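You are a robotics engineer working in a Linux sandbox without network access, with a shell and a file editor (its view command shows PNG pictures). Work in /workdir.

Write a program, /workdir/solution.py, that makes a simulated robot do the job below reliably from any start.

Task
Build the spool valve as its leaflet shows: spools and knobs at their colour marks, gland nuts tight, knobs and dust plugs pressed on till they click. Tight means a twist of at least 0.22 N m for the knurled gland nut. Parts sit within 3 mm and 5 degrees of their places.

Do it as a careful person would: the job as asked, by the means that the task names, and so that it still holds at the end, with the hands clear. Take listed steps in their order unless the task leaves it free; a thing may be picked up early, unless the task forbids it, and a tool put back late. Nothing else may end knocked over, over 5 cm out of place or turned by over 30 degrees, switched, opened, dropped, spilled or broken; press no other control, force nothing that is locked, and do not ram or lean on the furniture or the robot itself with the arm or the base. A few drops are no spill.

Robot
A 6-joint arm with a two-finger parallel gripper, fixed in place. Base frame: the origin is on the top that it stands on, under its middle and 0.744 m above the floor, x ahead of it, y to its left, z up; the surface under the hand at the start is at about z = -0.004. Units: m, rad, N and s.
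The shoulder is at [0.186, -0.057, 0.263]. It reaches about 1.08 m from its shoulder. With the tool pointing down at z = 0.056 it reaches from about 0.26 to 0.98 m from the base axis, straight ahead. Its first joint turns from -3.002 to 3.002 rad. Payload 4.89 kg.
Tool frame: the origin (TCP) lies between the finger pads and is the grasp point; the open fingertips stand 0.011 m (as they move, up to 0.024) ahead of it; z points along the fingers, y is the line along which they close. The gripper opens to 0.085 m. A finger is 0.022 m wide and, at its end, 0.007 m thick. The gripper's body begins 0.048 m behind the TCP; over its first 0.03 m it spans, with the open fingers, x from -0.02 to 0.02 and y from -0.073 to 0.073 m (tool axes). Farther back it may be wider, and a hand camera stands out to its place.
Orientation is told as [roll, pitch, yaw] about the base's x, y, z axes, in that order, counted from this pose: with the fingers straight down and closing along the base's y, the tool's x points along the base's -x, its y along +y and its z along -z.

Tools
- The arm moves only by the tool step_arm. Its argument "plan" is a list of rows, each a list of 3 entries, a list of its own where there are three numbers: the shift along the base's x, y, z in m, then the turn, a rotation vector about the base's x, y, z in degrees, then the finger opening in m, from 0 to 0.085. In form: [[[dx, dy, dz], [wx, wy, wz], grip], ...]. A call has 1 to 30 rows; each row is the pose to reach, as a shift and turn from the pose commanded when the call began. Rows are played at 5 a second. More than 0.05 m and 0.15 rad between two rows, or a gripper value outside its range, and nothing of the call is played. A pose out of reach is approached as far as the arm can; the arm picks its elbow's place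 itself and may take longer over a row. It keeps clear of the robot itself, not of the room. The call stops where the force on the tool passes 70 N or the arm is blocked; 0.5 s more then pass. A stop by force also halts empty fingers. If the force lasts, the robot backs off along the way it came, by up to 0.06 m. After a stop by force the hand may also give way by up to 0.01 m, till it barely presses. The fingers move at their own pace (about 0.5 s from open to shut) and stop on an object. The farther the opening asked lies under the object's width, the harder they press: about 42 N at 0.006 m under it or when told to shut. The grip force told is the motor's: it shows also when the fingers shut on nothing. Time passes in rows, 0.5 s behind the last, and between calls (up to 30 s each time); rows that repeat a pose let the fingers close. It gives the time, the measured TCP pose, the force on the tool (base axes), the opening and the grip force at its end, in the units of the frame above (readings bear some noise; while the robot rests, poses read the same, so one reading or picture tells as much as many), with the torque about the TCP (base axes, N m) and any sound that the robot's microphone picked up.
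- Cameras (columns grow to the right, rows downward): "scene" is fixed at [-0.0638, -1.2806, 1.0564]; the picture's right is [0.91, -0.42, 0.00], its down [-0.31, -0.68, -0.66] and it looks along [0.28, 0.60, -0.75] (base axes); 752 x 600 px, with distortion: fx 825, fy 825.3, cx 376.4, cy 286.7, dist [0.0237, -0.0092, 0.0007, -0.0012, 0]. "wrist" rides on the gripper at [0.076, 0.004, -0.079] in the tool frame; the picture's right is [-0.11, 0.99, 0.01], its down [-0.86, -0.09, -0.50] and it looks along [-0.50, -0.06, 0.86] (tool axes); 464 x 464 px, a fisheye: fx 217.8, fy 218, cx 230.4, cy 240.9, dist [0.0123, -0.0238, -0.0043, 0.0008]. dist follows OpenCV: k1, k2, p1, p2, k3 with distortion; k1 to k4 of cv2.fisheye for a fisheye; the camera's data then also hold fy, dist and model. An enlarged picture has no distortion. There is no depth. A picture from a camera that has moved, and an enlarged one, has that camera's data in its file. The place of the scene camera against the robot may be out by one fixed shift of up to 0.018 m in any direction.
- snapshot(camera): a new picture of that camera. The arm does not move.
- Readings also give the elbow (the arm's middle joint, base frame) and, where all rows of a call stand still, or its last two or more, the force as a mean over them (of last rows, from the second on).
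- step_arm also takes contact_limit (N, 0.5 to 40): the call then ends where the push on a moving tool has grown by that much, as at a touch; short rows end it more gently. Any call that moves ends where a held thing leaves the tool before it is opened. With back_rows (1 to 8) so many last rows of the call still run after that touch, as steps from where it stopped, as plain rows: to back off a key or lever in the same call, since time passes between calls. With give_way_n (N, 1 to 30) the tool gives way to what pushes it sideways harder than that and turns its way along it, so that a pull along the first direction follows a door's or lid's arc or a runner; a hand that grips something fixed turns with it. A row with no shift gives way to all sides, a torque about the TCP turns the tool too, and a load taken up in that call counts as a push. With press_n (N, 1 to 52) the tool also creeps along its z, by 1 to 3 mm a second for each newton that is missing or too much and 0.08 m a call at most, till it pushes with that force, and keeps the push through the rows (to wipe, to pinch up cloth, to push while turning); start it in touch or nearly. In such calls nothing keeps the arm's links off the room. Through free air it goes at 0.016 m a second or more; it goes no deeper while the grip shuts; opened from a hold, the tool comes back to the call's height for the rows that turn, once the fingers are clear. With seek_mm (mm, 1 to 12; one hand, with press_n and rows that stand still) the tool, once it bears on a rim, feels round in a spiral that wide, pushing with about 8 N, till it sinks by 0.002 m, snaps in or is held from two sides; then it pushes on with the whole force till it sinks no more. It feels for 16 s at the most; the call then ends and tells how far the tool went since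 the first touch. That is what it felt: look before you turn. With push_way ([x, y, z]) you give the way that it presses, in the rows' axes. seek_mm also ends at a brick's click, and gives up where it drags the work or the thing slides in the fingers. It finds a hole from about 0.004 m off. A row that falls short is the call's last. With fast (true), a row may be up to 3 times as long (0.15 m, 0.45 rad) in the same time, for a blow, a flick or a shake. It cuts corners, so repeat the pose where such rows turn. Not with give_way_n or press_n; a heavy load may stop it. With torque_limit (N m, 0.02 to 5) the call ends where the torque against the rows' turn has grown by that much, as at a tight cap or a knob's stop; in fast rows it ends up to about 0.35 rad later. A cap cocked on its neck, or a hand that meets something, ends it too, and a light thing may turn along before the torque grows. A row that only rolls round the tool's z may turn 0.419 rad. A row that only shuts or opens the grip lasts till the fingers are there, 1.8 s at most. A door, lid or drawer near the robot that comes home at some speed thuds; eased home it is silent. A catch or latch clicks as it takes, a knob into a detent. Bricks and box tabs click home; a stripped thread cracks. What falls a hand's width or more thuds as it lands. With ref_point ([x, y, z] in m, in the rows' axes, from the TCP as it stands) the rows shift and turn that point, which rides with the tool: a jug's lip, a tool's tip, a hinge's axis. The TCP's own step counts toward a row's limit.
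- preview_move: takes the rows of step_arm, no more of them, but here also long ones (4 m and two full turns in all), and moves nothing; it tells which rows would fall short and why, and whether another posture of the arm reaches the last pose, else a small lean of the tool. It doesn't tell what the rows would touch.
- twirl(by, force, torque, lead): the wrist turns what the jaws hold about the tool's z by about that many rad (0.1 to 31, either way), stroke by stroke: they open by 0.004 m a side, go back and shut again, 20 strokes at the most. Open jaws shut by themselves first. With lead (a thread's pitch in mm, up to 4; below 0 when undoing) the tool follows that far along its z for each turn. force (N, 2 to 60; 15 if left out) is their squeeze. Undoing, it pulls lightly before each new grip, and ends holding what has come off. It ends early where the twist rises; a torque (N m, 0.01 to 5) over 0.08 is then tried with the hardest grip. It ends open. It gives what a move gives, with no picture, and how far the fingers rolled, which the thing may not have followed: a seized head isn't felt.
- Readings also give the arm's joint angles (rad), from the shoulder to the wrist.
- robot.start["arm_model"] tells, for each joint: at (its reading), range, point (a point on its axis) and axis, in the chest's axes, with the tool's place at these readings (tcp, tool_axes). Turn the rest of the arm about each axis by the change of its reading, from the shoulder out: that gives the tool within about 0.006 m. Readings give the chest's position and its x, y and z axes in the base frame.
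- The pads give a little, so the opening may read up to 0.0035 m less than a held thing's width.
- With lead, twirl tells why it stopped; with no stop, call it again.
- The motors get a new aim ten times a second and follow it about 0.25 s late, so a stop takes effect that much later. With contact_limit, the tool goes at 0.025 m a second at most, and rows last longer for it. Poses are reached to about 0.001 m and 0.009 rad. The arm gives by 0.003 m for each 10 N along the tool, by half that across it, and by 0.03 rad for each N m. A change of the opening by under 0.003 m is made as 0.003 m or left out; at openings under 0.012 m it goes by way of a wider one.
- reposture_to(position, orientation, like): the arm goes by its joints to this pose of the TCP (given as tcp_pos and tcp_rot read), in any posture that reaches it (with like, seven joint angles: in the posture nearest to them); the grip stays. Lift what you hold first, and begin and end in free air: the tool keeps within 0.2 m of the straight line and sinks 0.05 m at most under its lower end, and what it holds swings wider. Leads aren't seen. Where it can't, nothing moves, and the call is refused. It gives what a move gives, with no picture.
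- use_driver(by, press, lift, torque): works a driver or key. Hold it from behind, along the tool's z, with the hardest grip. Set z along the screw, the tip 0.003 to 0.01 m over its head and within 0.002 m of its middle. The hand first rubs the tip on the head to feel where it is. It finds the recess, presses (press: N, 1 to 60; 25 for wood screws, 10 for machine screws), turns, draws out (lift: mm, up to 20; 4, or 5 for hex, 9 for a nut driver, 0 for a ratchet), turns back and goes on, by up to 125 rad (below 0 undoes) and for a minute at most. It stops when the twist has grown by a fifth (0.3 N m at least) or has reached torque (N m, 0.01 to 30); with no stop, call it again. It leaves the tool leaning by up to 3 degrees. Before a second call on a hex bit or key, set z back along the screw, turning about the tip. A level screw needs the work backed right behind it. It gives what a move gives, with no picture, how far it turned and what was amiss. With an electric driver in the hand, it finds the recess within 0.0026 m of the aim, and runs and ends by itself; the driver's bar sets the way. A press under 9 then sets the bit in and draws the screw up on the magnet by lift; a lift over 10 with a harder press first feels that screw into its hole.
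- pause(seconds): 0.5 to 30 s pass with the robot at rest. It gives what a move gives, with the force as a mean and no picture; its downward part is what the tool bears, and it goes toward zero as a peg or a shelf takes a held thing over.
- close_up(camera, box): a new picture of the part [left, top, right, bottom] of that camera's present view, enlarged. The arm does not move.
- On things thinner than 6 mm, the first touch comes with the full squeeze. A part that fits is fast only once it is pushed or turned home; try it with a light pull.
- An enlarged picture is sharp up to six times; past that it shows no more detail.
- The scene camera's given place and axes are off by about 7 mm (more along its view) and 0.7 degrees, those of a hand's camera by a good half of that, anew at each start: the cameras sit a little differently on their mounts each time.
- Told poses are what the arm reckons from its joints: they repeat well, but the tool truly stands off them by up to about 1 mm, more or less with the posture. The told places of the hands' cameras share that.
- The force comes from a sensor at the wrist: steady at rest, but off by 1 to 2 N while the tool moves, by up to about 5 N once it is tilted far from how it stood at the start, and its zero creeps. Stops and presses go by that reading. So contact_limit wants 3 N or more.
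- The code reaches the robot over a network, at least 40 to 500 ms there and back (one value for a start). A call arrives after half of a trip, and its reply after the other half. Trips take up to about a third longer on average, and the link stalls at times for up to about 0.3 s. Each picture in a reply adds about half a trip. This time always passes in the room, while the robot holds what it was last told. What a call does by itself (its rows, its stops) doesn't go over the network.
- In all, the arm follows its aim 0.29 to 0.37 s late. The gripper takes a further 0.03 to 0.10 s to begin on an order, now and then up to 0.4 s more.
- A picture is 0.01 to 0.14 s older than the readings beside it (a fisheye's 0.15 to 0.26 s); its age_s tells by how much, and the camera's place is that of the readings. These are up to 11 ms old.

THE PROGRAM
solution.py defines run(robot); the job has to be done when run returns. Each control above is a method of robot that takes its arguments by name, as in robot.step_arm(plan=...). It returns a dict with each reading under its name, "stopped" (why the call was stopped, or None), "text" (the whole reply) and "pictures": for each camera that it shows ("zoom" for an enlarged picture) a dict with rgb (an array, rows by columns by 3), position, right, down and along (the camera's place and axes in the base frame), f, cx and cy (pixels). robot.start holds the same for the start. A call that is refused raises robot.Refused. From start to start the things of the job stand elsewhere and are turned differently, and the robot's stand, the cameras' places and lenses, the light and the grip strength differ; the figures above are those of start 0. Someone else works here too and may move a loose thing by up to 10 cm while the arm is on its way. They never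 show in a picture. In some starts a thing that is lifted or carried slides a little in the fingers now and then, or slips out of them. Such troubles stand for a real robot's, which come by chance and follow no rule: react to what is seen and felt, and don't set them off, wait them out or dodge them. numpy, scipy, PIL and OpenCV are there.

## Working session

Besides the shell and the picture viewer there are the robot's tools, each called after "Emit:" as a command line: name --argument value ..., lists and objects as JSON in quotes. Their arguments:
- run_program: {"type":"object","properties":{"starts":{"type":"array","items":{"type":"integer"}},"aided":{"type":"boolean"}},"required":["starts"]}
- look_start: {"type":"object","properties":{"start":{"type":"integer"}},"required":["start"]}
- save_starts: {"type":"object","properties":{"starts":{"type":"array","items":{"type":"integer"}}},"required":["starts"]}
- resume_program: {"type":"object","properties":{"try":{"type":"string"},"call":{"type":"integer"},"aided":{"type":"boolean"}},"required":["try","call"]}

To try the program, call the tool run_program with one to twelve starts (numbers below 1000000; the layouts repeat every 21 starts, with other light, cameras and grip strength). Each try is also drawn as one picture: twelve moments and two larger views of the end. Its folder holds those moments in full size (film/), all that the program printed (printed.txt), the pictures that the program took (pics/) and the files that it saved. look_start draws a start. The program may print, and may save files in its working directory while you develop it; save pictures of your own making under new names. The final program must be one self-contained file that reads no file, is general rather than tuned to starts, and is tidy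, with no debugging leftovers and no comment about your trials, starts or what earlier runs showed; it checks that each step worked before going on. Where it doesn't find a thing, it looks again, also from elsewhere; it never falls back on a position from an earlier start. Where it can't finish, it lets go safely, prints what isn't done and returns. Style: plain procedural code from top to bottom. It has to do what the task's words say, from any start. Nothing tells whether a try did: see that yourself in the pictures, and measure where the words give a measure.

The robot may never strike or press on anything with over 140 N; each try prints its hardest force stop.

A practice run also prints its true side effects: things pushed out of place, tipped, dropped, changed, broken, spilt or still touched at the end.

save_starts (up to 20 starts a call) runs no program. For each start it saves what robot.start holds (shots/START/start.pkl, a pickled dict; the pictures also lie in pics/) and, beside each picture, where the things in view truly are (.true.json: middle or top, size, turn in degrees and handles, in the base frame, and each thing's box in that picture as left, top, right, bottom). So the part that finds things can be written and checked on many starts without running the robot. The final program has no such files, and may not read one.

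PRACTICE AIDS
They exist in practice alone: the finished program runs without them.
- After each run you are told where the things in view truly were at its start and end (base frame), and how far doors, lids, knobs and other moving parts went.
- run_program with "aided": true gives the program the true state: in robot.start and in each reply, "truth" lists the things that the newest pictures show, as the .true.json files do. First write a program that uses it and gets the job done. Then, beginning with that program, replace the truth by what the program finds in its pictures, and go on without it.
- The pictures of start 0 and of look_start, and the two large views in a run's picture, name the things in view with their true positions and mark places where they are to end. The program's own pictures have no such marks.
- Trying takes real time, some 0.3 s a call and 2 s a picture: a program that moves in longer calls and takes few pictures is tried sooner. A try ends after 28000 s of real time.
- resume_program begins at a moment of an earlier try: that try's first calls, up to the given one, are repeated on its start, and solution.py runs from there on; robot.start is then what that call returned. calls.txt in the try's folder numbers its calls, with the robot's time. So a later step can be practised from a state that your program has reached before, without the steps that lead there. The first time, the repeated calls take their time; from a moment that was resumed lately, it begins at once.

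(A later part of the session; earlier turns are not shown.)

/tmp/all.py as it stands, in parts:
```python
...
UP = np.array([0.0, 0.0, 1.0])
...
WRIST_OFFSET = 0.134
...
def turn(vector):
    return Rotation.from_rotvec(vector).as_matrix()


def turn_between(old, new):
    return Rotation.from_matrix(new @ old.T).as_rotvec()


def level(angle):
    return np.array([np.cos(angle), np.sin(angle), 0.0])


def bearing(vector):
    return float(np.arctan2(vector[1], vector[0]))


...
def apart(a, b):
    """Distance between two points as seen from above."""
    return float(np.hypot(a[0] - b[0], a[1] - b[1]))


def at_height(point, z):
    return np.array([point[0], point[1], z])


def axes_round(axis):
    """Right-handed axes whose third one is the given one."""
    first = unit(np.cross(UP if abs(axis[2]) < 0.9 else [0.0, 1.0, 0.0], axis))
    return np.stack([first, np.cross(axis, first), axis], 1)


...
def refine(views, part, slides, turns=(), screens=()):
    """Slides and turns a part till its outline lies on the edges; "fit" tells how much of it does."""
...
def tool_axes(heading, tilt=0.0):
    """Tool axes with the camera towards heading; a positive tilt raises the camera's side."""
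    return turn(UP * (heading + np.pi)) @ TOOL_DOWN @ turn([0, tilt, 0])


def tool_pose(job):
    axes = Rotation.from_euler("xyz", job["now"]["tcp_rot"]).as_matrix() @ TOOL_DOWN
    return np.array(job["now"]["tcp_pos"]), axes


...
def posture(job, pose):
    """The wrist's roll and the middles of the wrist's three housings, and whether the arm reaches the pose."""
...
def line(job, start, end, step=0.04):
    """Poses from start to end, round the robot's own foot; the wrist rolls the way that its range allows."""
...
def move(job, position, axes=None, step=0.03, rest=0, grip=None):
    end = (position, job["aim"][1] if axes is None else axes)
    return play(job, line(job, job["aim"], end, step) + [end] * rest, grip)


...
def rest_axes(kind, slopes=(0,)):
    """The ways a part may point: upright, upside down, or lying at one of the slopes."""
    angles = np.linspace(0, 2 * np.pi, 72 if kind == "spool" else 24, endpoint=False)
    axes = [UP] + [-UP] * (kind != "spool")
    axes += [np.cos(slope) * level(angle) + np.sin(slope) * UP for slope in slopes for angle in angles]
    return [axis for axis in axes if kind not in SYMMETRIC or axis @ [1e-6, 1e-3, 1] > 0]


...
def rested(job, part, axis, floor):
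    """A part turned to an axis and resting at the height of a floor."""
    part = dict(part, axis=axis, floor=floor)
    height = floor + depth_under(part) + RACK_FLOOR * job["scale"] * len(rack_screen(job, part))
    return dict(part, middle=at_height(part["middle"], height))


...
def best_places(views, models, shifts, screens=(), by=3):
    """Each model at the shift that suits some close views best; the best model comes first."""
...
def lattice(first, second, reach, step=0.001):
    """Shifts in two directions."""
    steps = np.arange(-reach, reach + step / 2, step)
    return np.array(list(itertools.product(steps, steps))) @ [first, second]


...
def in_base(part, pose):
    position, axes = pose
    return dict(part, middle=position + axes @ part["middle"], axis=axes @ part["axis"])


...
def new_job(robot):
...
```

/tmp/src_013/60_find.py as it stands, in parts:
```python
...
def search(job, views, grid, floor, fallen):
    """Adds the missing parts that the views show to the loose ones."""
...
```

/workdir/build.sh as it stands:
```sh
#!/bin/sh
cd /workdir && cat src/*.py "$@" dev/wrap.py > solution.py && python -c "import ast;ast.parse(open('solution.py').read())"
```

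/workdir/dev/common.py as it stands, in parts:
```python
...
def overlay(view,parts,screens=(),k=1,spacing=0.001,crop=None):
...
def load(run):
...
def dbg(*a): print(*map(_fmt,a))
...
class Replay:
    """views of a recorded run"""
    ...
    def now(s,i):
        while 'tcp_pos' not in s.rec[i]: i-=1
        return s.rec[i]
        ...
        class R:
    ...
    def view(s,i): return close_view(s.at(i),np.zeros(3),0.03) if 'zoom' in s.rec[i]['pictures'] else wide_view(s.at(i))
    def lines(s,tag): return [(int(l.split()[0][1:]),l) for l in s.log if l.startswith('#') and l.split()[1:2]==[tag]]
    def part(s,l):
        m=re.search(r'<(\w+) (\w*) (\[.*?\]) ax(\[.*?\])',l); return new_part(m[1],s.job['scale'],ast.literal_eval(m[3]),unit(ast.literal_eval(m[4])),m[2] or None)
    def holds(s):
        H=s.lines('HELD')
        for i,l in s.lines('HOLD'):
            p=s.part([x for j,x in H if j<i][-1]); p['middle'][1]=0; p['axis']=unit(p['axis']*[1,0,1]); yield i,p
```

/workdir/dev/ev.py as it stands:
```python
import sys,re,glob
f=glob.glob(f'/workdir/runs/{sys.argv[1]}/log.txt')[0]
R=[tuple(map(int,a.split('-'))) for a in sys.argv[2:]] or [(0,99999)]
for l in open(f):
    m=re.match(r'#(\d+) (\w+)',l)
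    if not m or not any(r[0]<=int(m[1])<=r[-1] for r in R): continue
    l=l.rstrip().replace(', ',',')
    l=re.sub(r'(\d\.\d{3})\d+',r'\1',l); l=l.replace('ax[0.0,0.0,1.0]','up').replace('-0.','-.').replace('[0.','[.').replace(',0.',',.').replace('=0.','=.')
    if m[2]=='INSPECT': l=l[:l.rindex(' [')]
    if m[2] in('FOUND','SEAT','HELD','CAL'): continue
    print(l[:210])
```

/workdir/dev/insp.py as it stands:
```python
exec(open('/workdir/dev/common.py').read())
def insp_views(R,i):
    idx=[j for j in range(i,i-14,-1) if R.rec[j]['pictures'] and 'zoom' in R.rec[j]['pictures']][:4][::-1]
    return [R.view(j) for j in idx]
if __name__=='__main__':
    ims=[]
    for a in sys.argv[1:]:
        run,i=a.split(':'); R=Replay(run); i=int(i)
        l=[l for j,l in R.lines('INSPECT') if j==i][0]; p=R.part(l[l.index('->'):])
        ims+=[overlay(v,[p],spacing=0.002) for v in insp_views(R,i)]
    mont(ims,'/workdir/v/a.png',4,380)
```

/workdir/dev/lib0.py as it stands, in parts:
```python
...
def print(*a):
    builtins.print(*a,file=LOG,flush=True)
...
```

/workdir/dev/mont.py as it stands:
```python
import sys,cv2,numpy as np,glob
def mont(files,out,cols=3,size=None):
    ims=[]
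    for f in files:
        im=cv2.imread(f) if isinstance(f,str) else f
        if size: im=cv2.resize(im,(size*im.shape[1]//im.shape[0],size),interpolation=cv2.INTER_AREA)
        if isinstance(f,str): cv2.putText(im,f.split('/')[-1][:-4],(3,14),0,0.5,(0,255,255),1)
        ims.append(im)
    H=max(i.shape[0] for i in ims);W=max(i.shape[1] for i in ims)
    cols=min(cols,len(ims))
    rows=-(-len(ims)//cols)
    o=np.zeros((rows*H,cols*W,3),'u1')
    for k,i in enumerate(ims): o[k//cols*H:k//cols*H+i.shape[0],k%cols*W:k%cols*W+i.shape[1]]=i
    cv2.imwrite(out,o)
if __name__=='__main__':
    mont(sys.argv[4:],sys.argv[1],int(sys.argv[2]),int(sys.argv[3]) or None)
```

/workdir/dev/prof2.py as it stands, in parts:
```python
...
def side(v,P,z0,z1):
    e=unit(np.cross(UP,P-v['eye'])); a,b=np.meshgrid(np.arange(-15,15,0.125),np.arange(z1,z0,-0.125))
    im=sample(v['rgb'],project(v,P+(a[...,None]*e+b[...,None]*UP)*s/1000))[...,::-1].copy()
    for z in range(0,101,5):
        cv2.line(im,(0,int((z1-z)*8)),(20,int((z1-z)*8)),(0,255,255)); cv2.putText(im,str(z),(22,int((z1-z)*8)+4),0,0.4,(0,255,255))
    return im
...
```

View /workdir/v/a.png

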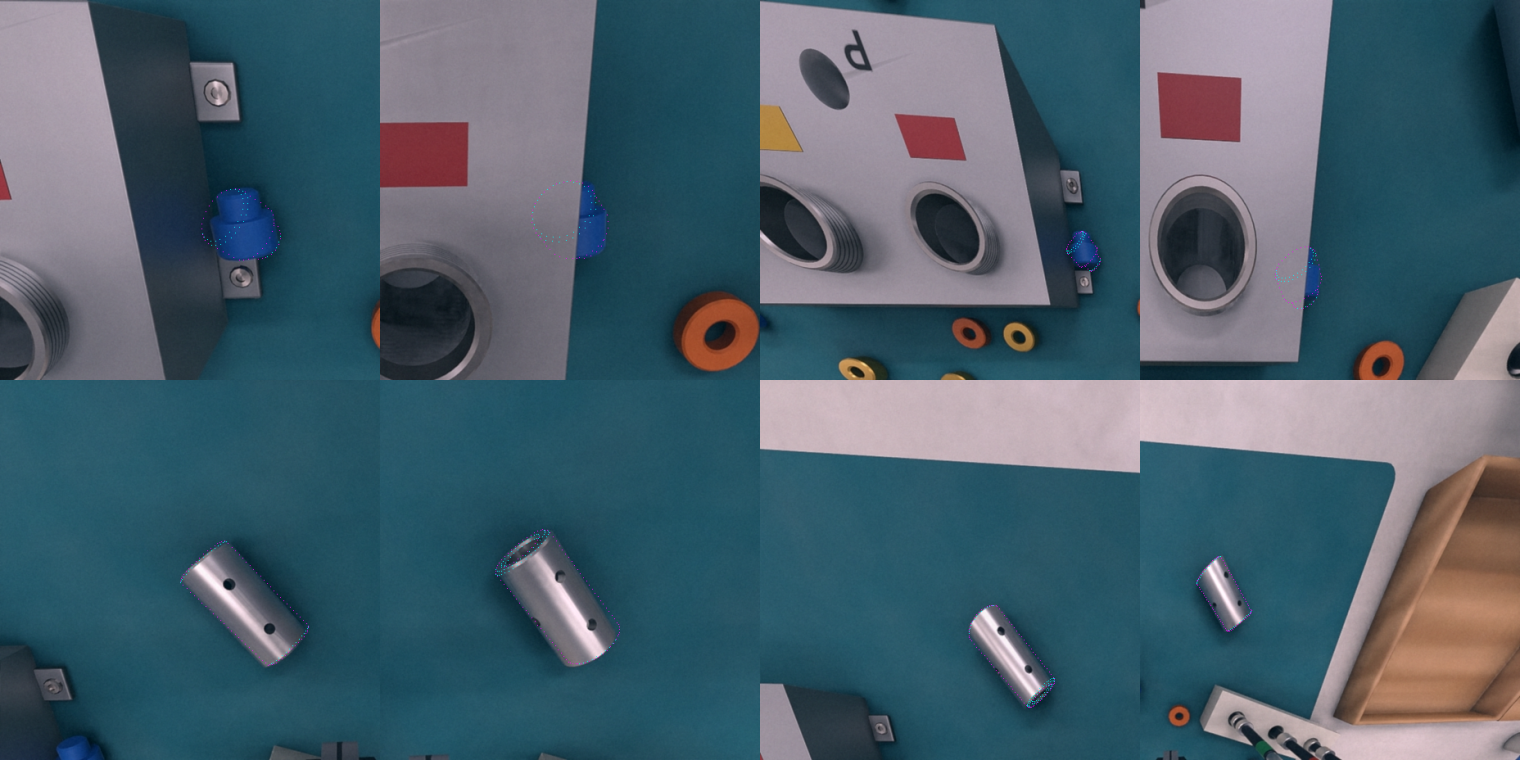

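```bash
cd /workdir && cat > dev/t31.py <<'EOF'
__name__='x'
exec(open('/workdir/dev/insp.py').read())
ims=[]
for a in sys.argv[1:]:
    run,i=a.split(':'); R=Replay(run); i=int(i); job=R.job
    l=[l for j,l in R.lines('INSPECT') if j==i][0]; lead=R.part(l); floor=job['table']
    views=insp_views(R,i); screens=job['boxes'][:1]
    t=time.time()
    models=[rested(job,lead,axis,floor) for axis in rest_axes(lead["kind"], (-0.6, -0.3, 0, 0.3, 0.6))]
    models=best_places(views,models,lattice(*np.eye(3)[:2],0.018,0.0015),screens,5)
    fits=[refine(views,m,np.eye(3),axes_round(m['axis']).T[:2],screens) for m in models[:8]]
    for m,f in zip(models,fits): dbg(m,f,[refine([v],f,np.eye(3)[:2],(),screens)['fit'] for v in views])
    print(time.time()-t)
    ims+=[overlay(v,[fits[0]],screens,k=2,spacing=0.0015,crop=int(2*v['f']*(lead['length']+0.025)/np.linalg.norm(v['eye']-lead['middle']))) for v in views]
mont(ims,'/workdir/v/a.png',4,380)
EOF
timeout 300 python3 dev/t31.py 014_start22:115 014_start29:131 2>&1 | cut -c1-220
```

```text
<plug  [0.3377, -0.4907, 0.0076] ax[-0.0, -0.0, -1.0] score=0.35> <plug  [0.3375, -0.4909, 0.0082] ax[-0.017, -0.09, -0.996] fit=0.5549 score=0.35> [0.4103, 0.5182, 0.6502, 0.6742]
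<plug  [0.3347, -0.4952, 0.0081] ax[-0.214, 0.797, 0.565] score=0.3494> <plug  [0.335, -0.4947, 0.0082] ax[-0.272, 0.746, 0.608] fit=0.4442 score=0.3494> [0.4975, 0.369, 0.6323, 0.6022]
<plug  [0.3362, -0.4937, 0.0081] ax[-0.413, 0.715, 0.565] score=0.3484> <plug  [0.3364, -0.4943, 0.009] ax[-0.362, 0.75, 0.553] fit=0.5478 score=0.3484> [0.5381, 0.6196, 0.6565, 0.5104]
<plug  [0.3362, -0.4907, 0.0081] ax[-0.584, -0.584, 0.565] score=0.3442> <plug  [0.3366, -0.491, 0.0079] ax[-0.616, -0.559, 0.556] fit=0.5269 score=0.3442> [0.5124, 0.4609, 0.6747, 0.5296]
<plug  [0.3362, -0.4967, 0.0077] ax[-0.247, 0.923, 0.296] score=0.3365> <plug  [0.3365, -0.4963, 0.008] ax[-0.244, 0.904, 0.351] fit=0.3656 score=0.3365> [0.4438, 0.2678, 0.5092, 0.3107]
<plug  [0.3347, -0.4907, 0.0076] ax[0.0, 0.0, 1.0] score=0.3264> <plug  [0.335, -0.4909, 0.007] ax[-0.039, 0.062, 0.997] fit=0.4543 score=0.3264> [0.5068, 0.3841, 0.6841, 0.28]
<plug  [0.3362, -0.4937, 0.0077] ax[-0.478, 0.827, 0.296] score=0.3233> <plug  [0.3362, -0.4937, 0.0079] ax[-0.462, 0.837, 0.292] fit=0.4239 score=0.3233> [0.3985, 0.3182, 0.5718, 0.586]
<plug  [0.3347, -0.4982, 0.0077] ax[0.0, 0.955, 0.296] score=0.3233> <plug  [0.3354, -0.4981, 0.0069] ax[-0.032, 0.954, 0.297] fit=0.4381 score=0.3233> [0.3201, 0.8119, 0.4443, 0.8277]
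2.508074998855591
<sleeve  [0.3838, -0.1924, 0.004] ax[1.0, 0.0, 0.0] score=0.3135> <sleeve  [0.3841, -0.1921, 0.003] ax[1.0, -0.014, 0.002] fit=0.3601 score=0.3135> [0.3474, 0.3123, 0.4928, 0.4773]
<sleeve  [0.3853, -0.1924, 0.0105] ax[0.955, 0.0, 0.296] score=0.3085> <sleeve  [0.3854, -0.1927, 0.0109] ax[0.96, 0.008, 0.28] fit=0.3 score=0.3085> [0.2906, 0.3835, 0.4594, 0.3214]
<sleeve  [0.3853, -0.1849, 0.004] ax[-0.966, 0.259, 0.0] score=0.2737> <sleeve  [0.3853, -0.1847, 0.003] ax[-0.969, 0.249, 0.003] fit=0.5535 score=0.2737> [0.5784, 0.3684, 0.8154, 0.5136]
<sleeve  [0.3838, -0.1894, 0.0105] ax[-0.955, 0.0, 0.296] score=0.265> <sleeve  [0.3837, -0.189, 0.0094] ax[-0.959, -0.01, 0.282] fit=0.4107 score=0.265> [0.4125, 0.415, 0.4828, 0.3688]
<sleeve  [0.3823, -0.1924, 0.0154] ax[0.825, 0.0, 0.565] score=0.2612> <sleeve  [0.3823, -0.1924, 0.0147] ax[0.828, 0.028, 0.56] fit=0.261 score=0.2612> [0.2843, 0.2776, 0.2891, 0.278]
<sleeve  [0.3838, -0.1909, 0.0154] ax[-0.825, 0.0, 0.565] score=0.2464> <sleeve  [0.3837, -0.1907, 0.0151] ax[-0.824, -0.015, 0.567] fit=0.2655 score=0.2464> [0.39, 0.3064, 0.2865, 0.2067]
<sleeve  [0.3853, -0.1939, 0.0105] ax[-0.923, -0.247, 0.296] score=0.2459> <sleeve  [0.3856, -0.1937, 0.0097] ax[-0.931, -0.236, 0.278] fit=0.2957 score=0.2459> [0.244, 0.3028, 0.355, 0.3918]
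<sleeve  [0.3808, -0.1939, 0.0154] ax[0.797, -0.214, 0.565] score=0.2454> <sleeve  [0.3811, -0.1939, 0.014] ax[0.786, -0.212, 0.581] fit=0.2319 score=0.2454> [0.2024, 0.3414, 0.183, 0.2441]
3.418630838394165
```

View /workdir/v/a.png

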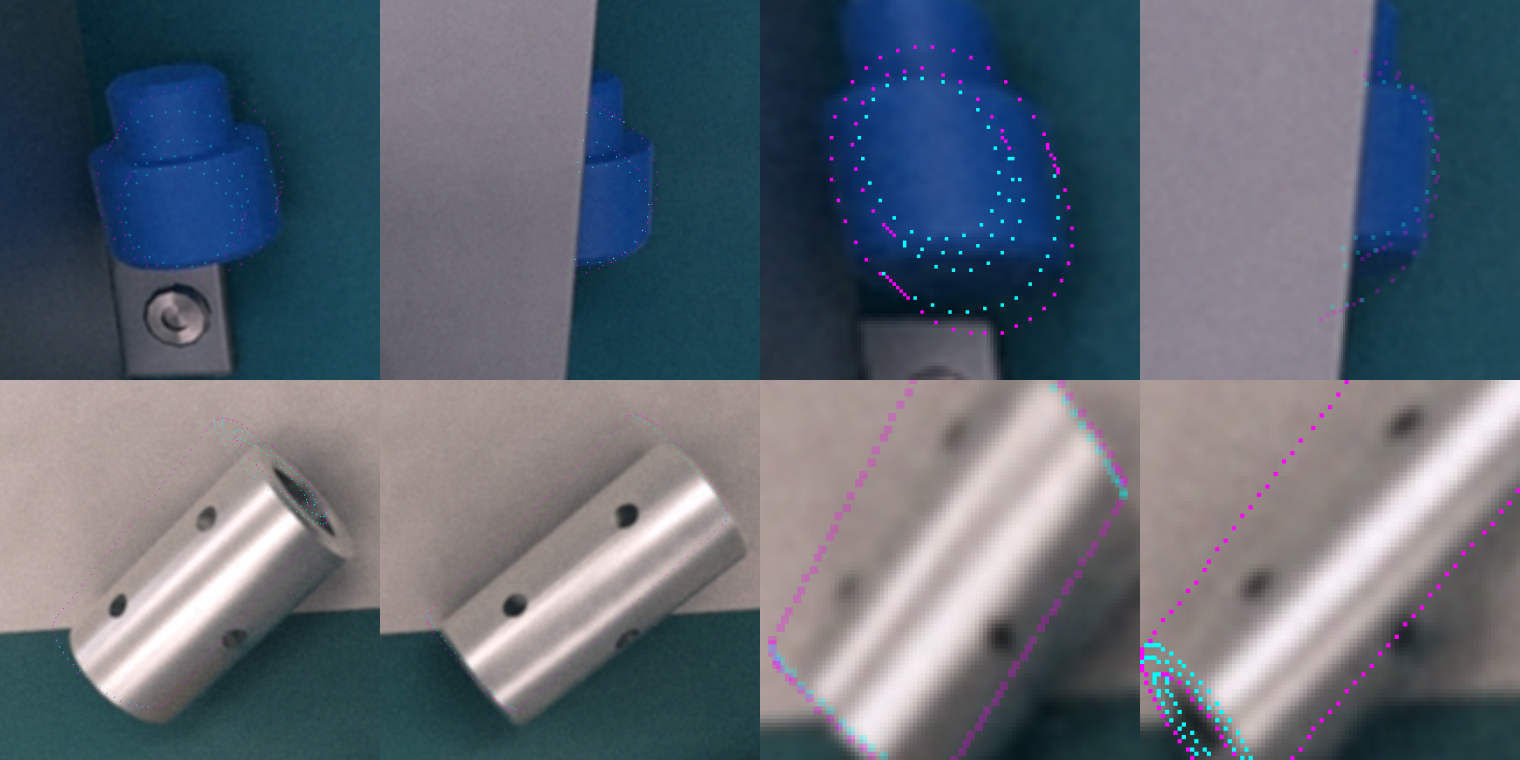

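```bash
cd /workdir && cat > dev/t32.py <<'EOF'
__name__='x'
exec(open('/workdir/dev/insp.py').read())
for a in ('014_start22:115','014_start29:131','014_start22:107'):
    run,i=a.split(':'); R=Replay(run); i=int(i); job=R.job
    l=[l for j,l in R.lines('INSPECT') if j==i][0]; lead=R.part(l)
    for v in insp_views(R,i): print((v['eye']-lead['middle'])@job['axes'],v['f'],v['rgb'].shape)
R=Replay('014_start29'); ims=[]
for i,p in R.holds():
    if i in (253,266,591):
        v=R.view(i); ims.append(overlay(v,[in_base(p,v['tool'])],k=1,spacing=0.0007))
l=[l for j,l in R.lines('LOCATE') if j==260][0]; ims.append(overlay(R.view(260),[R.part(l)],spacing=0.0007))
mont(ims,'/workdir/v/a.png',2,600)
EOF
timeout 300 python3 dev/t32.py 2>&1 | cut -c1-220
```

```text
[-0.043  -0.0465  0.1712] 676.3 (464, 464, 3)
[ 0.0475 -0.0467  0.1865] 820.3 (464, 464, 3)
[-0.0421  0.0431  0.1722] 223.8 (464, 464, 3)
[0.0475 0.0429 0.1713] 362.3 (464, 464, 3)
[-0.0427 -0.0478  0.1687] 493.1 (464, 464, 3)
[ 0.0474 -0.0477  0.1682] 486.9 (464, 464, 3)
[-0.0432  0.0414  0.1683] 108.2 (464, 464, 3)
[0.0467 0.0412 0.1685] 108.2 (464, 464, 3)
[-0.0425 -0.0466  0.169 ] 490.9 (464, 464, 3)
[ 0.0475 -0.0468  0.1689] 548.7 (464, 464, 3)
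[-0.0416  0.0435  0.2192] 350.0 (464, 464, 3)
[0.0476 0.0432 0.1686] 192.4 (464, 464, 3)
```

View /workdir/v/a.png

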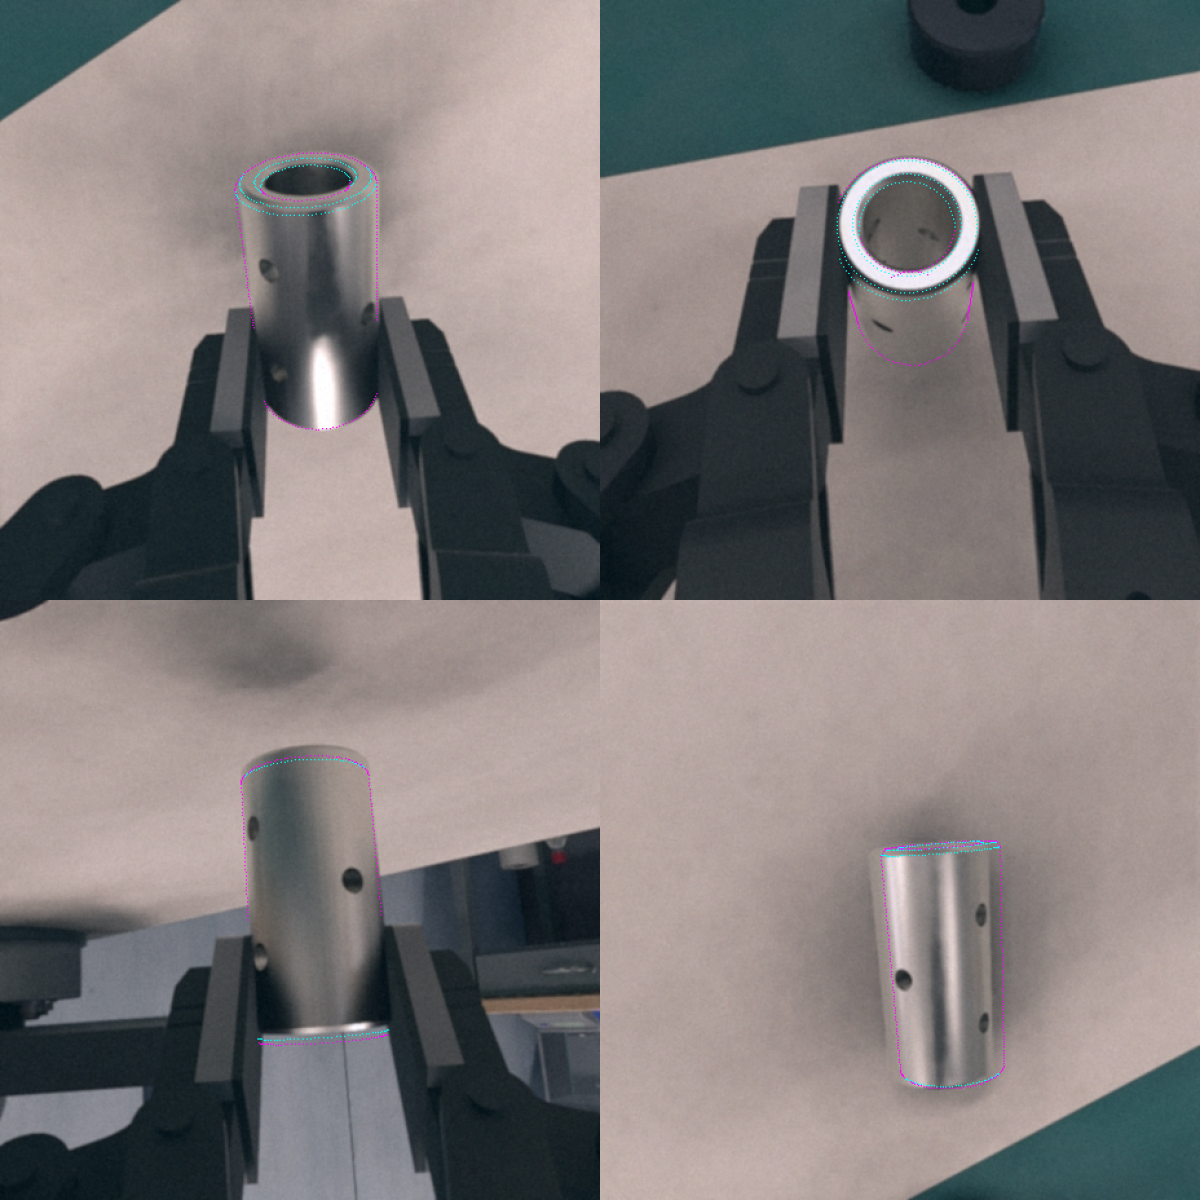

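```bash
cd /workdir && cat > dev/mv.py <<'EOF'
import sys,pickle,glob,numpy as np
rec=pickle.load(open(glob.glob(f'/workdir/runs/{sys.argv[1]}/rec.pkl')[0],'rb'))
seen=[]
for i,r in enumerate(rec):
    for t in r.get('truth',[]):
        if sys.argv[2] in t['name'] and not any(n==t['name'] and np.linalg.norm(np.subtract(c,t['centre']))<0.004 for n,c in seen):
            seen.append((t['name'],t['centre'])); print(i,t['name'],t['centre'],t.get('tilt'),t.get('size'))
EOF
python3 dev/mv.py 014_start29 spool; python3 dev/mv.py 014_start22 plug;  python3 dev/mv.py 014_start28 seal; python3 dev/ev.py 014_start28 | grep -v 'INSPECT\|SEATED\|HELP' | head -40 | cut -c1-190
```

```text
0 red-banded spool [0.513, 0.018, 0.047] 0 [0.016, 0.016, 0.1]
0 yellow-banded spool [0.595, -0.05, 0.047] 0 [0.016, 0.016, 0.1]
0 green-banded spool [0.554, -0.016, 0.047] 0 [0.016, 0.016, 0.1]
1193 red-banded spool [0.544, -0.015, 0.048] 13 [0.016, 0.016, 0.1]
1193 yellow-banded spool [0.621, -0.076, 0.047] 0 [0.016, 0.016, 0.1]
1193 green-banded spool [0.579, -0.041, 0.047] 0 [0.016, 0.016, 0.1]
0 seal ring [0.341, 0.112, -0.005] 0 [0.024, 0.024, 0.009]
0 seal ring [0.76, -0.097, -0.005] 0 [0.024, 0.024, 0.009]
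0 seal ring [0.612, -0.267, -0.005] 0 [0.024, 0.024, 0.009]
331 seal ring [0.787, -0.135, -0.005] 0 [0.024, 0.024, 0.009]
#87 STEP 0 sleeve at red
#87 TAKE sleeve at red <sleeve  [.622,-.021,.015] up score=1.185> 9.241 [60.0,.0] 0.040 [.0,.0,.033] None
#90 LOCATE <sleeve  [.623,-.021,.015] up fit=.925 score=.739> moved [.083,-.131,.0] [217.709,.009]
#95 DROP sleeve 9 0
#95 TROUBLE None 0 []
#151 TRUTH [[steel sleeve,[.583,.038,.003],90]] missing [[sleeve,None]]
#151 TAKE sleeve at red <sleeve  [.603,.024,.015] up score=.934> 9.039 [10.0,.0] 0.040 [.0,.0,.033] None
#153 LOCATE <sleeve  [.604,.024,.015] up fit=.850 score=.562> moved [.969,.277,.0] [197.251,.061]
#158 HOLD sleeve [.06,.47,.0] [.13,.48,-.04] [.14,.48,-.05] lean [.3,.3] fit 0.978 0.971 0.975
#160 INSERT sleeve at red foot over inside/home -24.39 28.2 off [-.21,.28] [.2,-.3,-.9]
#227 TRUTH [[steel sleeve,[.605,.028,.003],90]] missing [[sleeve,None]]
#289 TRUTH [[steel sleeve,[.605,.028,.003],90]] missing [[sleeve,None]]
#289 TAKE sleeve at red <sleeve  [.419,-.058,.015] up score=1.269> 8.246 [.0,.0] 0.040 [-.007,-.0,.033] None
#291 LOCATE <sleeve  [.419,-.057,.015] up fit=.945 score=.648> moved [-.211,.166,.0] [204.988,.093]
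#296 HOLD sleeve [-.09,.41,.0] [.29,.46,-.38] [.29,.46,-.38] lean [.2,.2] fit 0.954 0.960 0.960
#298 INSERT sleeve at red foot over inside/home -3.889 48.7 off [-.21,.43] [.9,-.1,.8]
#323 FAILED the sleeve at red does not go home
#324 STEP 1 sleeve at yellow
#324 TAKE sleeve at yellow <sleeve  [.605,.028,.002] ax[.468,.884,.018] fit=.602 score=.426> 11.45 [17.0,.0] 0.040 [.024,-.0,.016] [.349,[.356,-.187,-.009],0]
#326 LOCATE <sleeve  [.604,.028,.002] ax[.391,.92,.018] fit=.863 score=.609> moved [-.827,.400,.0] [78.744,.022]
#331 DROP sleeve 11 0
#331 TROUBLE None 0 [heard: thud]
#381 TRUTH [[steel sleeve,[.751,-.129,.003],90]] missing [[sleeve,None],[sleeve,None]]
#381 TROUBLE no way []
#471 TAKE sleeve at yellow <sleeve  [.751,-.128,.001] ax[.855,.518,-.002] fit=.887 score=.591> 2.039 [-14.0,-30.0] 0.040 [.000,.0,.017] [1.047,[.314,-.144,-.009],1.571]
#473 LOCATE <sleeve  [.750,-.128,.001] ax[.851,.525,-.002] fit=.845 score=.670> moved [-.146,-.205,.0] [34.738,.037]
#479 HOLD sleeve [-.74,.33,.0] [-.97,.31,.23] [-1.2,.31,.53] lean [-.2,-.3] fit 0.849 0.862 0.868
#481 SET <sleeve  [.314,-.144,.015] ax[-.0,-.0,1.0] fit=.849 score=.591>
#483 TAKE sleeve at yellow <sleeve  [.314,-.144,.015] ax[-.0,-.0,1.0] fit=.849 score=.591> 8.174 [-40.0,.0] 0.040 [.007,.0,.033] None
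#486 LOCATE <sleeve  [.313,-.144,.015] ax[-.0,-.0,1.0] fit=.902 score=.517> moved [-.514,-.386,.0] [160.600,.031]
#491 HOLD sleeve [-.58,.41,.0] [-.09,.47,-.64] [-.09,.47,-.64] lean [.3,.3] fit 0.857 0.863 0.863
#493 INSERT sleeve at yellow foot over inside/home -25.35 27.25 off [.24,.28] [.7,-1,-1.4]
#552 TRUTH [] missing [[sleeve,None],[sleeve,None],[spool,red]]
#619 TRUTH [] missing [[sleeve,None],[sleeve,None],[spool,red]]
#619 TROUBLE no way []
#707 TROUBLE no way []
#810 FAILED the sleeve at yellow was not found
#811 STEP 2 sleeve at green
#811 TROUBLE no way []
#903 TROUBLE no way []
```

```bash
cd /workdir && cat > dev/t33.py <<'EOF'
exec(open('/workdir/dev/common.py').read())
for run,i in (('014_start21',285),('014_start22',295),('014_start22',297),('014_start28',709),('014_start29',709)):
    R=Replay(run); job=R.job; r=R.rec[i]
    if 'out of reach' not in r['text']: continue
    job['now']=R.now(i-1); p0,a0=tool_pose(job)
    print(run,i,[l for l in r['text'].split('\n') if 'out of' in l],r['joint angles'])
    k=int(re.search(r'row (\d+)',r['text'])[1])
    for j,row in list(enumerate(r['_kw']['plan']))[max(0,k-3):k+2]:
        pose=(p0+row[0],turn(np.radians(row[1]))@a0); roll,h,ok=posture(job,pose)
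        print(j+1,pose[0],pose[1][:,2],'roll %.2f'%roll,'out',np.hypot(*h[:,:2].T),'z',h[:,2],'span %.3f'%np.linalg.norm(h[2]-job['shoulder']),ok)
print(R.rec[0]['arm_model'],job['shoulder'])
# closest fine poses
rows=[]
for d in glob.glob('/workdir/runs/01[34]_start*'):
    rec=pickle.load(open(d+'/rec.pkl','rb'))
    for r in rec:
        if 'tcp_pos' in r:
            job['now']=r; pose=tool_pose(job); roll,h,ok=posture(job,pose); rows.append([np.linalg.norm(h[2]-job['shoulder']),*np.hypot(*h[:,:2].T),*h[:,2],roll,*r['joint angles']])
rows=np.unique(np.round(rows,2),axis=0); print(rows[:12])
EOF
timeout 300 python3 dev/t33.py 2>&1 | cut -c1-1200; tail -8 runs/014_start28/log.txt | cut -c1-200
```

```text
014_start21 285 ["out of reach, approached as far as the arm can: row 12 (row 12: the arm would meet the robot's body; short by 0.007 m and 0.07 rad)"] [-1.906, 0.347, 0.0, 2.159, 1.822, 1.058, -0.538]
10 [ 0.1983 -0.3766  0.1203] [ 0.6265  0.3627 -0.6899] roll -0.65 out [0.4667 0.3963 0.3519] z [0.2873 0.349  0.349 ] span 0.376 True
11 [ 0.194  -0.3846  0.1203] [ 0.6427  0.3576 -0.6775] roll -0.56 out [0.4727 0.4028 0.3593] z [0.2843 0.3472 0.3472] span 0.384 True
12 [ 0.1897 -0.3926  0.1203] [ 0.6586  0.3525 -0.6648] roll -0.48 out [0.4789 0.4095 0.367 ] z [0.2812 0.3453 0.3453] span 0.392 True
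13 [ 0.1854 -0.4006  0.1203] [ 0.6742  0.3474 -0.6517] roll -0.39 out [0.4852 0.4165 0.3748] z [0.278  0.3433 0.3433] span 0.400 True
14 [ 0.1811 -0.4086  0.1203] [ 0.6895  0.3422 -0.6383] roll -0.31 out [0.4916 0.4236 0.3828] z [0.2748 0.3412 0.3412] span 0.408 True
014_start22 295 ["out of reach, approached as far as the arm can: row 2 (row 2: the arm would meet the robot's body; short by 0.008 m and 0.157 rad)"] [-1.92, 0.473, 0.0, 1.929, 1.756, 1.058, -0.846]
1 [ 0.1548 -0.4748  0.1241] [ 0.6448  0.3245 -0.692 ] roll -0.81 out [0.5533 0.4794 0.4436] z [0.2916 0.3522 0.3522] span 0.469 True
2 [ 0.1502 -0.478   0.1241] [ 0.6526  0.32   -0.6868] roll -0.71 out [0.5555 0.4819 0.4463] z [0.2903 0.3515 0.3515] span 0.472 True
3 [ 0.1456 -0.4812  0.1241] [ 0.6603  0.3156 -0.6815] roll -0.60 out [0.5577 0.4845 0.4492] z [0.289  0.3508 0.3508] span 0.476 True
4 [ 0.141  -0.4844  0.1241] [ 0.6679  0.3112 -0.6761] roll -0.50 out [0.56   0.4871 0.4521] z [0.2877 0.35   0.35  ] span 0.479 True
014_start22 297 ["out of reach, approached as far as the arm can: row 1 (row 1: the arm would meet the robot's body; short by 0.007 m and 0.105 rad)"] [-1.92, 0.478, 0.0, 1.92, 1.747, 1.059, -0.846]
1 [ 0.1526 -0.4762  0.1189] [ 0.6478  0.32   -0.6913] roll -0.75 out [0.5536 0.4797 0.4439] z [0.2862 0.3468 0.3468] span 0.469 True
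2 [ 0.1481 -0.4792  0.1145] [ 0.6553  0.316  -0.6861] roll -0.65 out [0.5558 0.4822 0.4467] z [0.2806 0.3417 0.3417] span 0.471 True
3 [ 0.1437 -0.4823  0.1101] [ 0.6627  0.3121 -0.6808] roll -0.55 out [0.5581 0.4848 0.4496] z [0.2749 0.3366 0.3366] span 0.474 True
014_start28 709 ["out of reach, approached as far as the arm can: row 4 (row 4: the arm would meet the robot's body; short by 0.017 m and 0.087 rad)"] [-0.161, -0.822, 0.0, 2.646, 1.824, 1.574, -0.244]
2 [0.2758 0.0885 0.2115] [ 0.0004 -0.0035 -1.    ] roll -0.13 out [0.2898 0.21   0.1502] z [0.4535 0.4534 0.4534] span 0.211 True
3 [0.2527 0.1004 0.2115] [ 0.0009 -0.0034 -1.    ] roll -0.22 out [0.272  0.1948 0.1306] z [0.4535 0.4533 0.4533] span 0.203 True
4 [0.2331 0.1146 0.2115] [ 0.0013 -0.0033 -1.    ] roll -0.28 out [0.2598 0.184  0.1185] z [0.4535 0.4533 0.4533] span 0.199 True
5 [0.2184 0.1343 0.2115] [ 0.0018 -0.0031 -1.    ] roll -0.29 out [0.2564 0.1789 0.1187] z [0.4535 0.4534 0.4534] span 0.199 True
6 [0.1995 0.1539 0.2115] [ 0.0022 -0.0028 -1.    ] roll -0.28 out [0.2519 0.1727 0.1184] z [0.4535 0.4534 0.4534] span 0.199 True
{'at': [-0.51592, -0.27489, 0.0, 2.15601, 1.88181, 1.57202, -0.51679], 'range': [[-2.96706, 2.96706], [-1.65806, 1.95477], [0.0, 0.0], [0.03491, 2.86234], [-1.15192, 4.76475], [-2.96706, 2.96706], [-3.05433, 3.05433]], 'point': [[0.06, 0.0, 0.0], [0.1281, 0.12, 0.0], [0.1281, 0.12, 0.0], [-0.0369, 0.063, 0.4091], [0.2878, -0.1211, 0.2894], [0.3505, -0.0107, 0.2894], [0.4374, -0.0601, 0.1894]], 'axis': [[0.0, 0.0, 1.0], [0.4933, 0.8699, 0.0], [0.0, 0.0, 0.0], [0.4933, 0.8699, 0.0], [-0.4933, -0.8699, 0.0], [-0.8699, 0.4933, -0.0007], [0.0, -0.0014, -1.0]], 'slides': [False, False, False, False, False, False, False], 'tcp': [0.4374, -0.0603, 0.0474], 'tool_axes': [[-1.0, -0.0009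, 0.0], [-0.0009, 1.0, -0.0014], [0.0, -0.0014, -1.0]]} [0.0599 0.     0.2629]
[[ 0.17  0.33  0.26  0.18  0.26  0.28  0.28 -0.73 -1.5   0.32  0.    2.74  2.92  1.69 -0.73]
 [ 0.17  0.34  0.27  0.2   0.32  0.32  0.32 -1.08 -1.    0.07  0.    2.74  2.81  1.57 -1.08]
 [ 0.17  0.35  0.27  0.2   0.23  0.25  0.25 -1.12 -1.14  0.48  0.    2.72  2.98  2.05 -1.12]
 [ 0.17  0.35  0.27  0.21  0.29  0.29  0.29 -1.06 -0.97  0.23  0.    2.74  2.97  1.57 -1.06]
 [ 0.17  0.35  0.27  0.21  0.32  0.32  0.32 -1.06 -0.97  0.08  0.    2.72  2.81  1.57 -1.06]
 [ 0.18  0.33  0.26  0.18  0.32  0.33  0.33 -0.73 -1.5  -0.    0.    2.7   2.57  1.69 -0.73]
 [ 0.18  0.33  0.26  0.18  0.32  0.33  0.33 -0.73 -1.5   0.02  0.    2.71  2.6   1.69 -0.73]
 [ 0.18  0.34  0.27  0.19  0.29  0.29  0.29 -1.54 -1.52  0.23  0.    2.7   2.94  1.57 -1.54]
 [ 0.18  0.35  0.27  0.21  0.28  0.3   0.3  -1.11 -1.14  0.18  0.    2.71  2.67  2.05 -1.12]
 [ 0.18  0.35  0.27  0.21  0.28  0.31  0.31 -1.12 -1.15  0.15  0.    2.71  2.65  2.05 -1.12]
 [ 0.18  0.35  0.27  0.21  0.29  0.31  0.31 -1.12 -1.14  0.11  0.    2.7   2.6   2.05 -1.12]
 [ 0.18  0.35  0.27  0.21  0.33  0.33  0.33 -0.8  -0.78 -0.02  0.    2.71  2.69  1.57 -0.8 ]]
  988 try_leads/inspect/close_view close_up
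  989 inspect/look_from/travel {'plan': 9} t 2175.3 [0.6706, -0.299, 0.0875] [0.0, 0.0, 0.78] F [2.84, -0.01, 0.52] Tz -0.01 g 0.0 27.0 
  990 try_leads/inspect/close_view close_up
#990 INSPECT <sleeve  [0.5494, -0.3506, 0.0154] ax[0.0, 0.0, 1.0] score=0.3069> -> <sleeve  [0.5589, -0.3661, 0.0082] ax[-0.738, 0.632, 0.235] fit=0.126 score=0.1127> True [0.1166, 0.01562, 0.1164, 0.
#990 TROUBLE no way []
  991 wide_views/look_from/travel {'plan': 20} t 2182.9 [0.2346, 0.1126, 0.2118] [-0.002, -0.004, 1.087] F [3.0, -0.8, 0.2] Tz -0.02 g 0.0 26.5 
  992 withdraw/rise/move {'plan': 2} t 2184.2 [0.235, 0.1127, 0.2408] [-0.002, -0.005, 1.087] F [2.5, -0.3, 0.1] Tz -0.02 g 0.0 27.0 
#992 real 2942 cpu 1546
```

```bash
cd /workdir && cat > dev/probe.py <<'EOF'


def run(robot):
    job=new_job(robot); rng=np.random.default_rng(int(job['lens']['rgb'].sum())); out=[]
    b=bearing(job['aim'][0]-job['shoulder'])
    move(job,at_height(job['shoulder']+0.5*level(b),0.25),tool_axes(b+np.pi),rest=3)
    for k in range(700):
        r=rng.uniform(0.18,0.95) if k%2 else rng.uniform(0.18,0.4); a=rng.uniform(-1.6,0.8) if k%2==0 else b+rng.uniform(-0.3,0.3)
        tilt=rng.uniform(-0.75,1.05) if k%4 else 0
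        pose=(at_height(job['shoulder']+r*level(a),rng.uniform(0.02,0.3)),tool_axes(rng.uniform(-np.pi,np.pi),tilt))
        if abs(posture(job,pose)[0])>2.85: continue
        poses=line(job,job['aim'],pose,0.1); poses=poses[::-1][::max(1,len(poses)//6)][::-1]
        position,axes=job['aim']
        plan=[[(p-position).tolist(),np.degrees(turn_between(axes,x)).tolist(),0.04] for p,x in poses]
        try: t=robot.preview_move(plan=plan)['text']
        except robot.Refused as e: t='REFUSED '+str(e)
        out.append((pose,len(plan),t))
    _pk.dump((job['shoulder'],out),open('probe.pkl','wb'))
EOF
./build.sh dev/probe.py
```

```text
(no output)
```

Emit:
run_program --starts '[21,28]' --aided true

```text
start 21: the program ran to its end; ended at 110 s after 630 calls; force stops 0; side effects: none; picture: runs/015_start21/film.png
truly, at the start (base frame, m): steel sleeve middle [0.302, -0.198, 0.021], turned -122.0 degrees; brass guide bush middle [0.365, -0.27, 0.001], turned 87.0 degrees; seal ring middle [0.494, -0.476, 0.0], turned 166.0 degrees; red-banded spool middle [0.458, -0.284, 0.052], turned 12.0 degrees; steel sleeve middle [0.197, -0.388, 0.021], turned -59.0 degrees; brass guide bush middle [0.452, -0.574, 0.001], turned -69.0 degrees; seal ring middle [0.387, -0.659, 0.0], turned -107.0 degrees; yellow-banded spool middle [0.438, -0.333, 0.052], turned -106.0 degrees; steel sleeve middle [0.217, -0.329, 0.021], turned 73.0 degrees; brass guide bush middle [0.227, -0.238, 0.001], turned 16.0 degrees; seal ring middle [0.543, -0.699, 0.0], turned 35.0 degrees; green-banded spool middle [0.479, -0.235, 0.052], turned 93.0 degrees; knurled gland nut middle [0.279, -0.844, 0.006], turned 167.0 degrees; red knob middle [0.309, -0.485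, 0.01], turned -132.0 degrees; knurled gland nut middle [0.344, -0.698, 0.006], turned 63.0 degrees; yellow knob middle [0.256, -0.698, 0.01], turned -57.0 degrees
truly, at the end (base frame, m): steel sleeve middle [0.302, -0.198, 0.021], turned -122.0 degrees; brass guide bush middle [0.365, -0.27, 0.001], turned 87.0 degrees; seal ring middle [0.494, -0.476, 0.0], turned 166.0 degrees; red-banded spool middle [0.458, -0.284, 0.052], turned 12.0 degrees; steel sleeve middle [0.197, -0.388, 0.021], turned -59.0 degrees; brass guide bush middle [0.452, -0.574, 0.001], turned -69.0 degrees; seal ring middle [0.387, -0.659, 0.0], turned -107.0 degrees; yellow-banded spool middle [0.438, -0.333, 0.052], turned -106.0 degrees; steel sleeve middle [0.217, -0.329, 0.021], turned 73.0 degrees; brass guide bush middle [0.227, -0.238, 0.001], turned 16.0 degrees; seal ring middle [0.543, -0.699, 0.0], turned 35.0 degrees; green-banded spool middle [0.479, -0.235, 0.052], turned 93.0 degrees; knurled gland nut middle [0.279, -0.844, 0.006], turned 167.0 degrees; red knob middle [0.309, -0.485, 0.01], turned -132.0 degrees; knurled gland nut middle [0.344, -0.698, 0.006], turned 63.0 degrees; yellow knob middle [0.256, -0.698, 0.01], turned -57.0 degrees

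start 28: the program ran to its end; ended at 74 s after 633 calls; force stops 0; side effects: none; picture: runs/015_start28/film.png
truly, at the start (base frame, m): steel sleeve middle [0.604, 0.024, 0.016], turned 48.0 degrees; brass guide bush middle [0.334, -0.022, -0.004], turned -86.0 degrees; seal ring middle [0.341, 0.112, -0.005], turned -33.0 degrees; red-banded spool middle [0.39, 0.158, 0.046], turned 112.0 degrees; steel sleeve middle [0.623, -0.022, 0.016], turned 21.0 degrees; brass guide bush middle [0.462, -0.141, -0.004], turned -29.0 degrees; seal ring middle [0.76, -0.097, -0.005], turned -143.0 degrees; yellow-banded spool middle [0.424, 0.117, 0.046], turned -66.0 degrees; steel sleeve middle [0.42, -0.058, 0.016], turned -31.0 degrees; brass guide bush middle [0.418, 0.241, -0.004], turned -50.0 degrees; seal ring middle [0.612, -0.267, -0.005], turned 79.0 degrees; green-banded spool middle [0.457, 0.077, 0.046], turned -126.0 degrees; knurled gland nut middle [0.671, -0.179, 0.001], turned -44.0 degrees; red knob middle [0.548, -0.291, 0.004], turned 93.0 degrees; knurled gland nut middle [0.614, -0.178, 0.001], turned 139.0 degrees; yellow knob middle [0.726, -0.288, 0.004], turned 33.0 degrees
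truly, at the end (base frame, m): steel sleeve middle [0.604, 0.024, 0.016], turned 48.0 degrees; brass guide bush middle [0.334, -0.022, -0.004], turned -86.0 degrees; seal ring middle [0.341, 0.112, -0.005], turned -33.0 degrees; red-banded spool middle [0.39, 0.158, 0.046], turned 112.0 degrees; steel sleeve middle [0.623, -0.022, 0.016], turned 21.0 degrees; brass guide bush middle [0.462, -0.141, -0.004], turned -29.0 degrees; seal ring middle [0.76, -0.097, -0.005], turned -143.0 degrees; yellow-banded spool middle [0.424, 0.117, 0.046], turned -66.0 degrees; steel sleeve middle [0.42, -0.058, 0.016], turned -31.0 degrees; brass guide bush middle [0.418, 0.241, -0.004], turned -50.0 degrees; seal ring middle [0.612, -0.267, -0.005], turned 79.0 degrees; green-banded spool middle [0.457, 0.077, 0.046], turned -126.0 degrees; knurled gland nut middle [0.671, -0.179, 0.001], turned -44.0 degrees; red knob middle [0.548, -0.291, 0.004], turned 93.0 degrees; knurled gland nut middle [0.614, -0.178, 0.001], turned 139.0 degrees; yellow knob middle [0.726, -0.288, 0.004], turned 33.0 degrees
```

```bash
cd /workdir && cat > dev/t34.py <<'EOF'
exec(open('/workdir/dev/common.py').read())
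import collections
rows=[];C=collections.Counter()
for s in (21,28):
    sh,out=pickle.load(open(f'/workdir/runs/015_start{s}/probe.pkl','rb')); job={'shoulder':sh}
    for pose,n,t in out:
        roll,h,ok=posture(job,pose)
        wrist=h[0]; o=max(apart(wrist,sh),WRIST_OFFSET); side=level(bearing(wrist-sh)+np.arccos(WRIST_OFFSET/o))
        C[re.sub(r'[-\d.]+','#',t)[:230]]+=1
        rows.append((o,np.linalg.norm(h[2]-sh),side@pose[1][:,2],np.cross(side,UP)@pose[1][:,2],pose[0][2],apart(pose[0],sh),roll,ok,n,t))
for k,v in C.most_common(8): print(v,k)
pickle.dump(rows,open('/tmp/rows.pkl','wb'))
for r in rows[:40]:
    if 'short' in r[-1]: print(np.round(r[:8],2),r[8],r[9][:400]); break
EOF
python3 dev/t34.py | cut -c1-500
```

```text
936 every row is in reach
95 would fall short: row # (row #: the arm would meet the robot's body; short by # m and # rad; no clear posture reaches the last pose from here; it does with the tool turned by [#, #, #] rad about the base axes)
37 would fall short: row # (row #: joint # at its end (# is at the shoulder); short by # m and # rad; no clear posture reaches the last pose from here; it does with the tool turned by [#, #, #] rad about the base axes)
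35 would fall short: row #, # (row #: the arm would meet the robot's body; short by # m and # rad; no clear posture reaches the last pose from here; it does with the tool turned by [#, #, #] rad about the base axes)
27 would fall short: row #, #, # (row #: the arm would meet the robot's body; short by # m and # rad; no clear posture reaches the last pose from here; it does with the tool turned by [#, #, #] rad about the base axes)
23 would fall short: row # (row #: joint # at its end (# is at the shoulder); short by # m and # rad; another posture of the arm reaches the last pose)
20 would fall short: row #, # (row #: the arm would meet the robot's body; short by # m and # rad; another posture of the arm reaches the last pose)
17 would fall short: row # (row #: the arm would meet the robot's body; short by # m and # rad; another posture of the arm reaches the last pose)
[0.21 0.15 0.   0.   0.16 0.21 0.94 1.  ] 6 would fall short: row 4, 5, 6 (row 4: the arm would meet the robot's body; short by 0.038 m and 0.017 rad; no clear posture reaches the last pose from here; it does with the tool turned by [-0.175, 0.192, 0.0] rad about the base axes)
```

```bash
cd /workdir && cat > dev/t35.py <<'EOF'
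import pickle,numpy as np,cv2,re
rows=pickle.load(open('/tmp/rows.pkl','rb'))
def plot(xi,yi,xr,yr,sel):
    im=np.full((500,500,3),255,np.uint8)
    for g in np.arange(-1,1.01,0.1):
        x=int((g-xr[0])/(xr[1]-xr[0])*500); y=int(500-(g-yr[0])/(yr[1]-yr[0])*500)
        cv2.line(im,(x,0),(x,500),(220,)*3); cv2.line(im,(0,y),(500,y),(220,)*3); cv2.putText(im,'%.1f'%g,(x,495),0,0.3,(0,0,0)); cv2.putText(im,'%.1f'%g,(0,y),0,0.35,(0,0,0))
    for r in rows:
        if not sel(r): continue
        t=r[-1]; bad='short' in t and re.search(r'row ([\d, ]+)',t)[1].strip().split(', ')[-1]==str(r[8])
        c=(0,170,0) if not bad else (0,0,255) if 'body' in t else (255,0,0) if 'its end' in t else (0,0,0)
        cv2.circle(im,(int((r[xi]-xr[0])/(xr[1]-xr[0])*500),int(500-(r[yi]-yr[0])/(yr[1]-yr[0])*500)),2,c,-1)
    return im
cv2.imwrite('/workdir/v/a.png',np.hstack([plot(2,3,(-1,1),(-1,1),lambda r:r[0]>0.33 and 0.2<r[1]<0.79),plot(0,1,(0.1,0.5),(0,0.5),lambda r:r[2]<0.45),plot(0,4,(0.1,0.5),(0,0.35),lambda r:abs(r[2])+abs(r[3])<0.2)]))
EOF
python3 dev/t35.py
```

```text
(no output)
```

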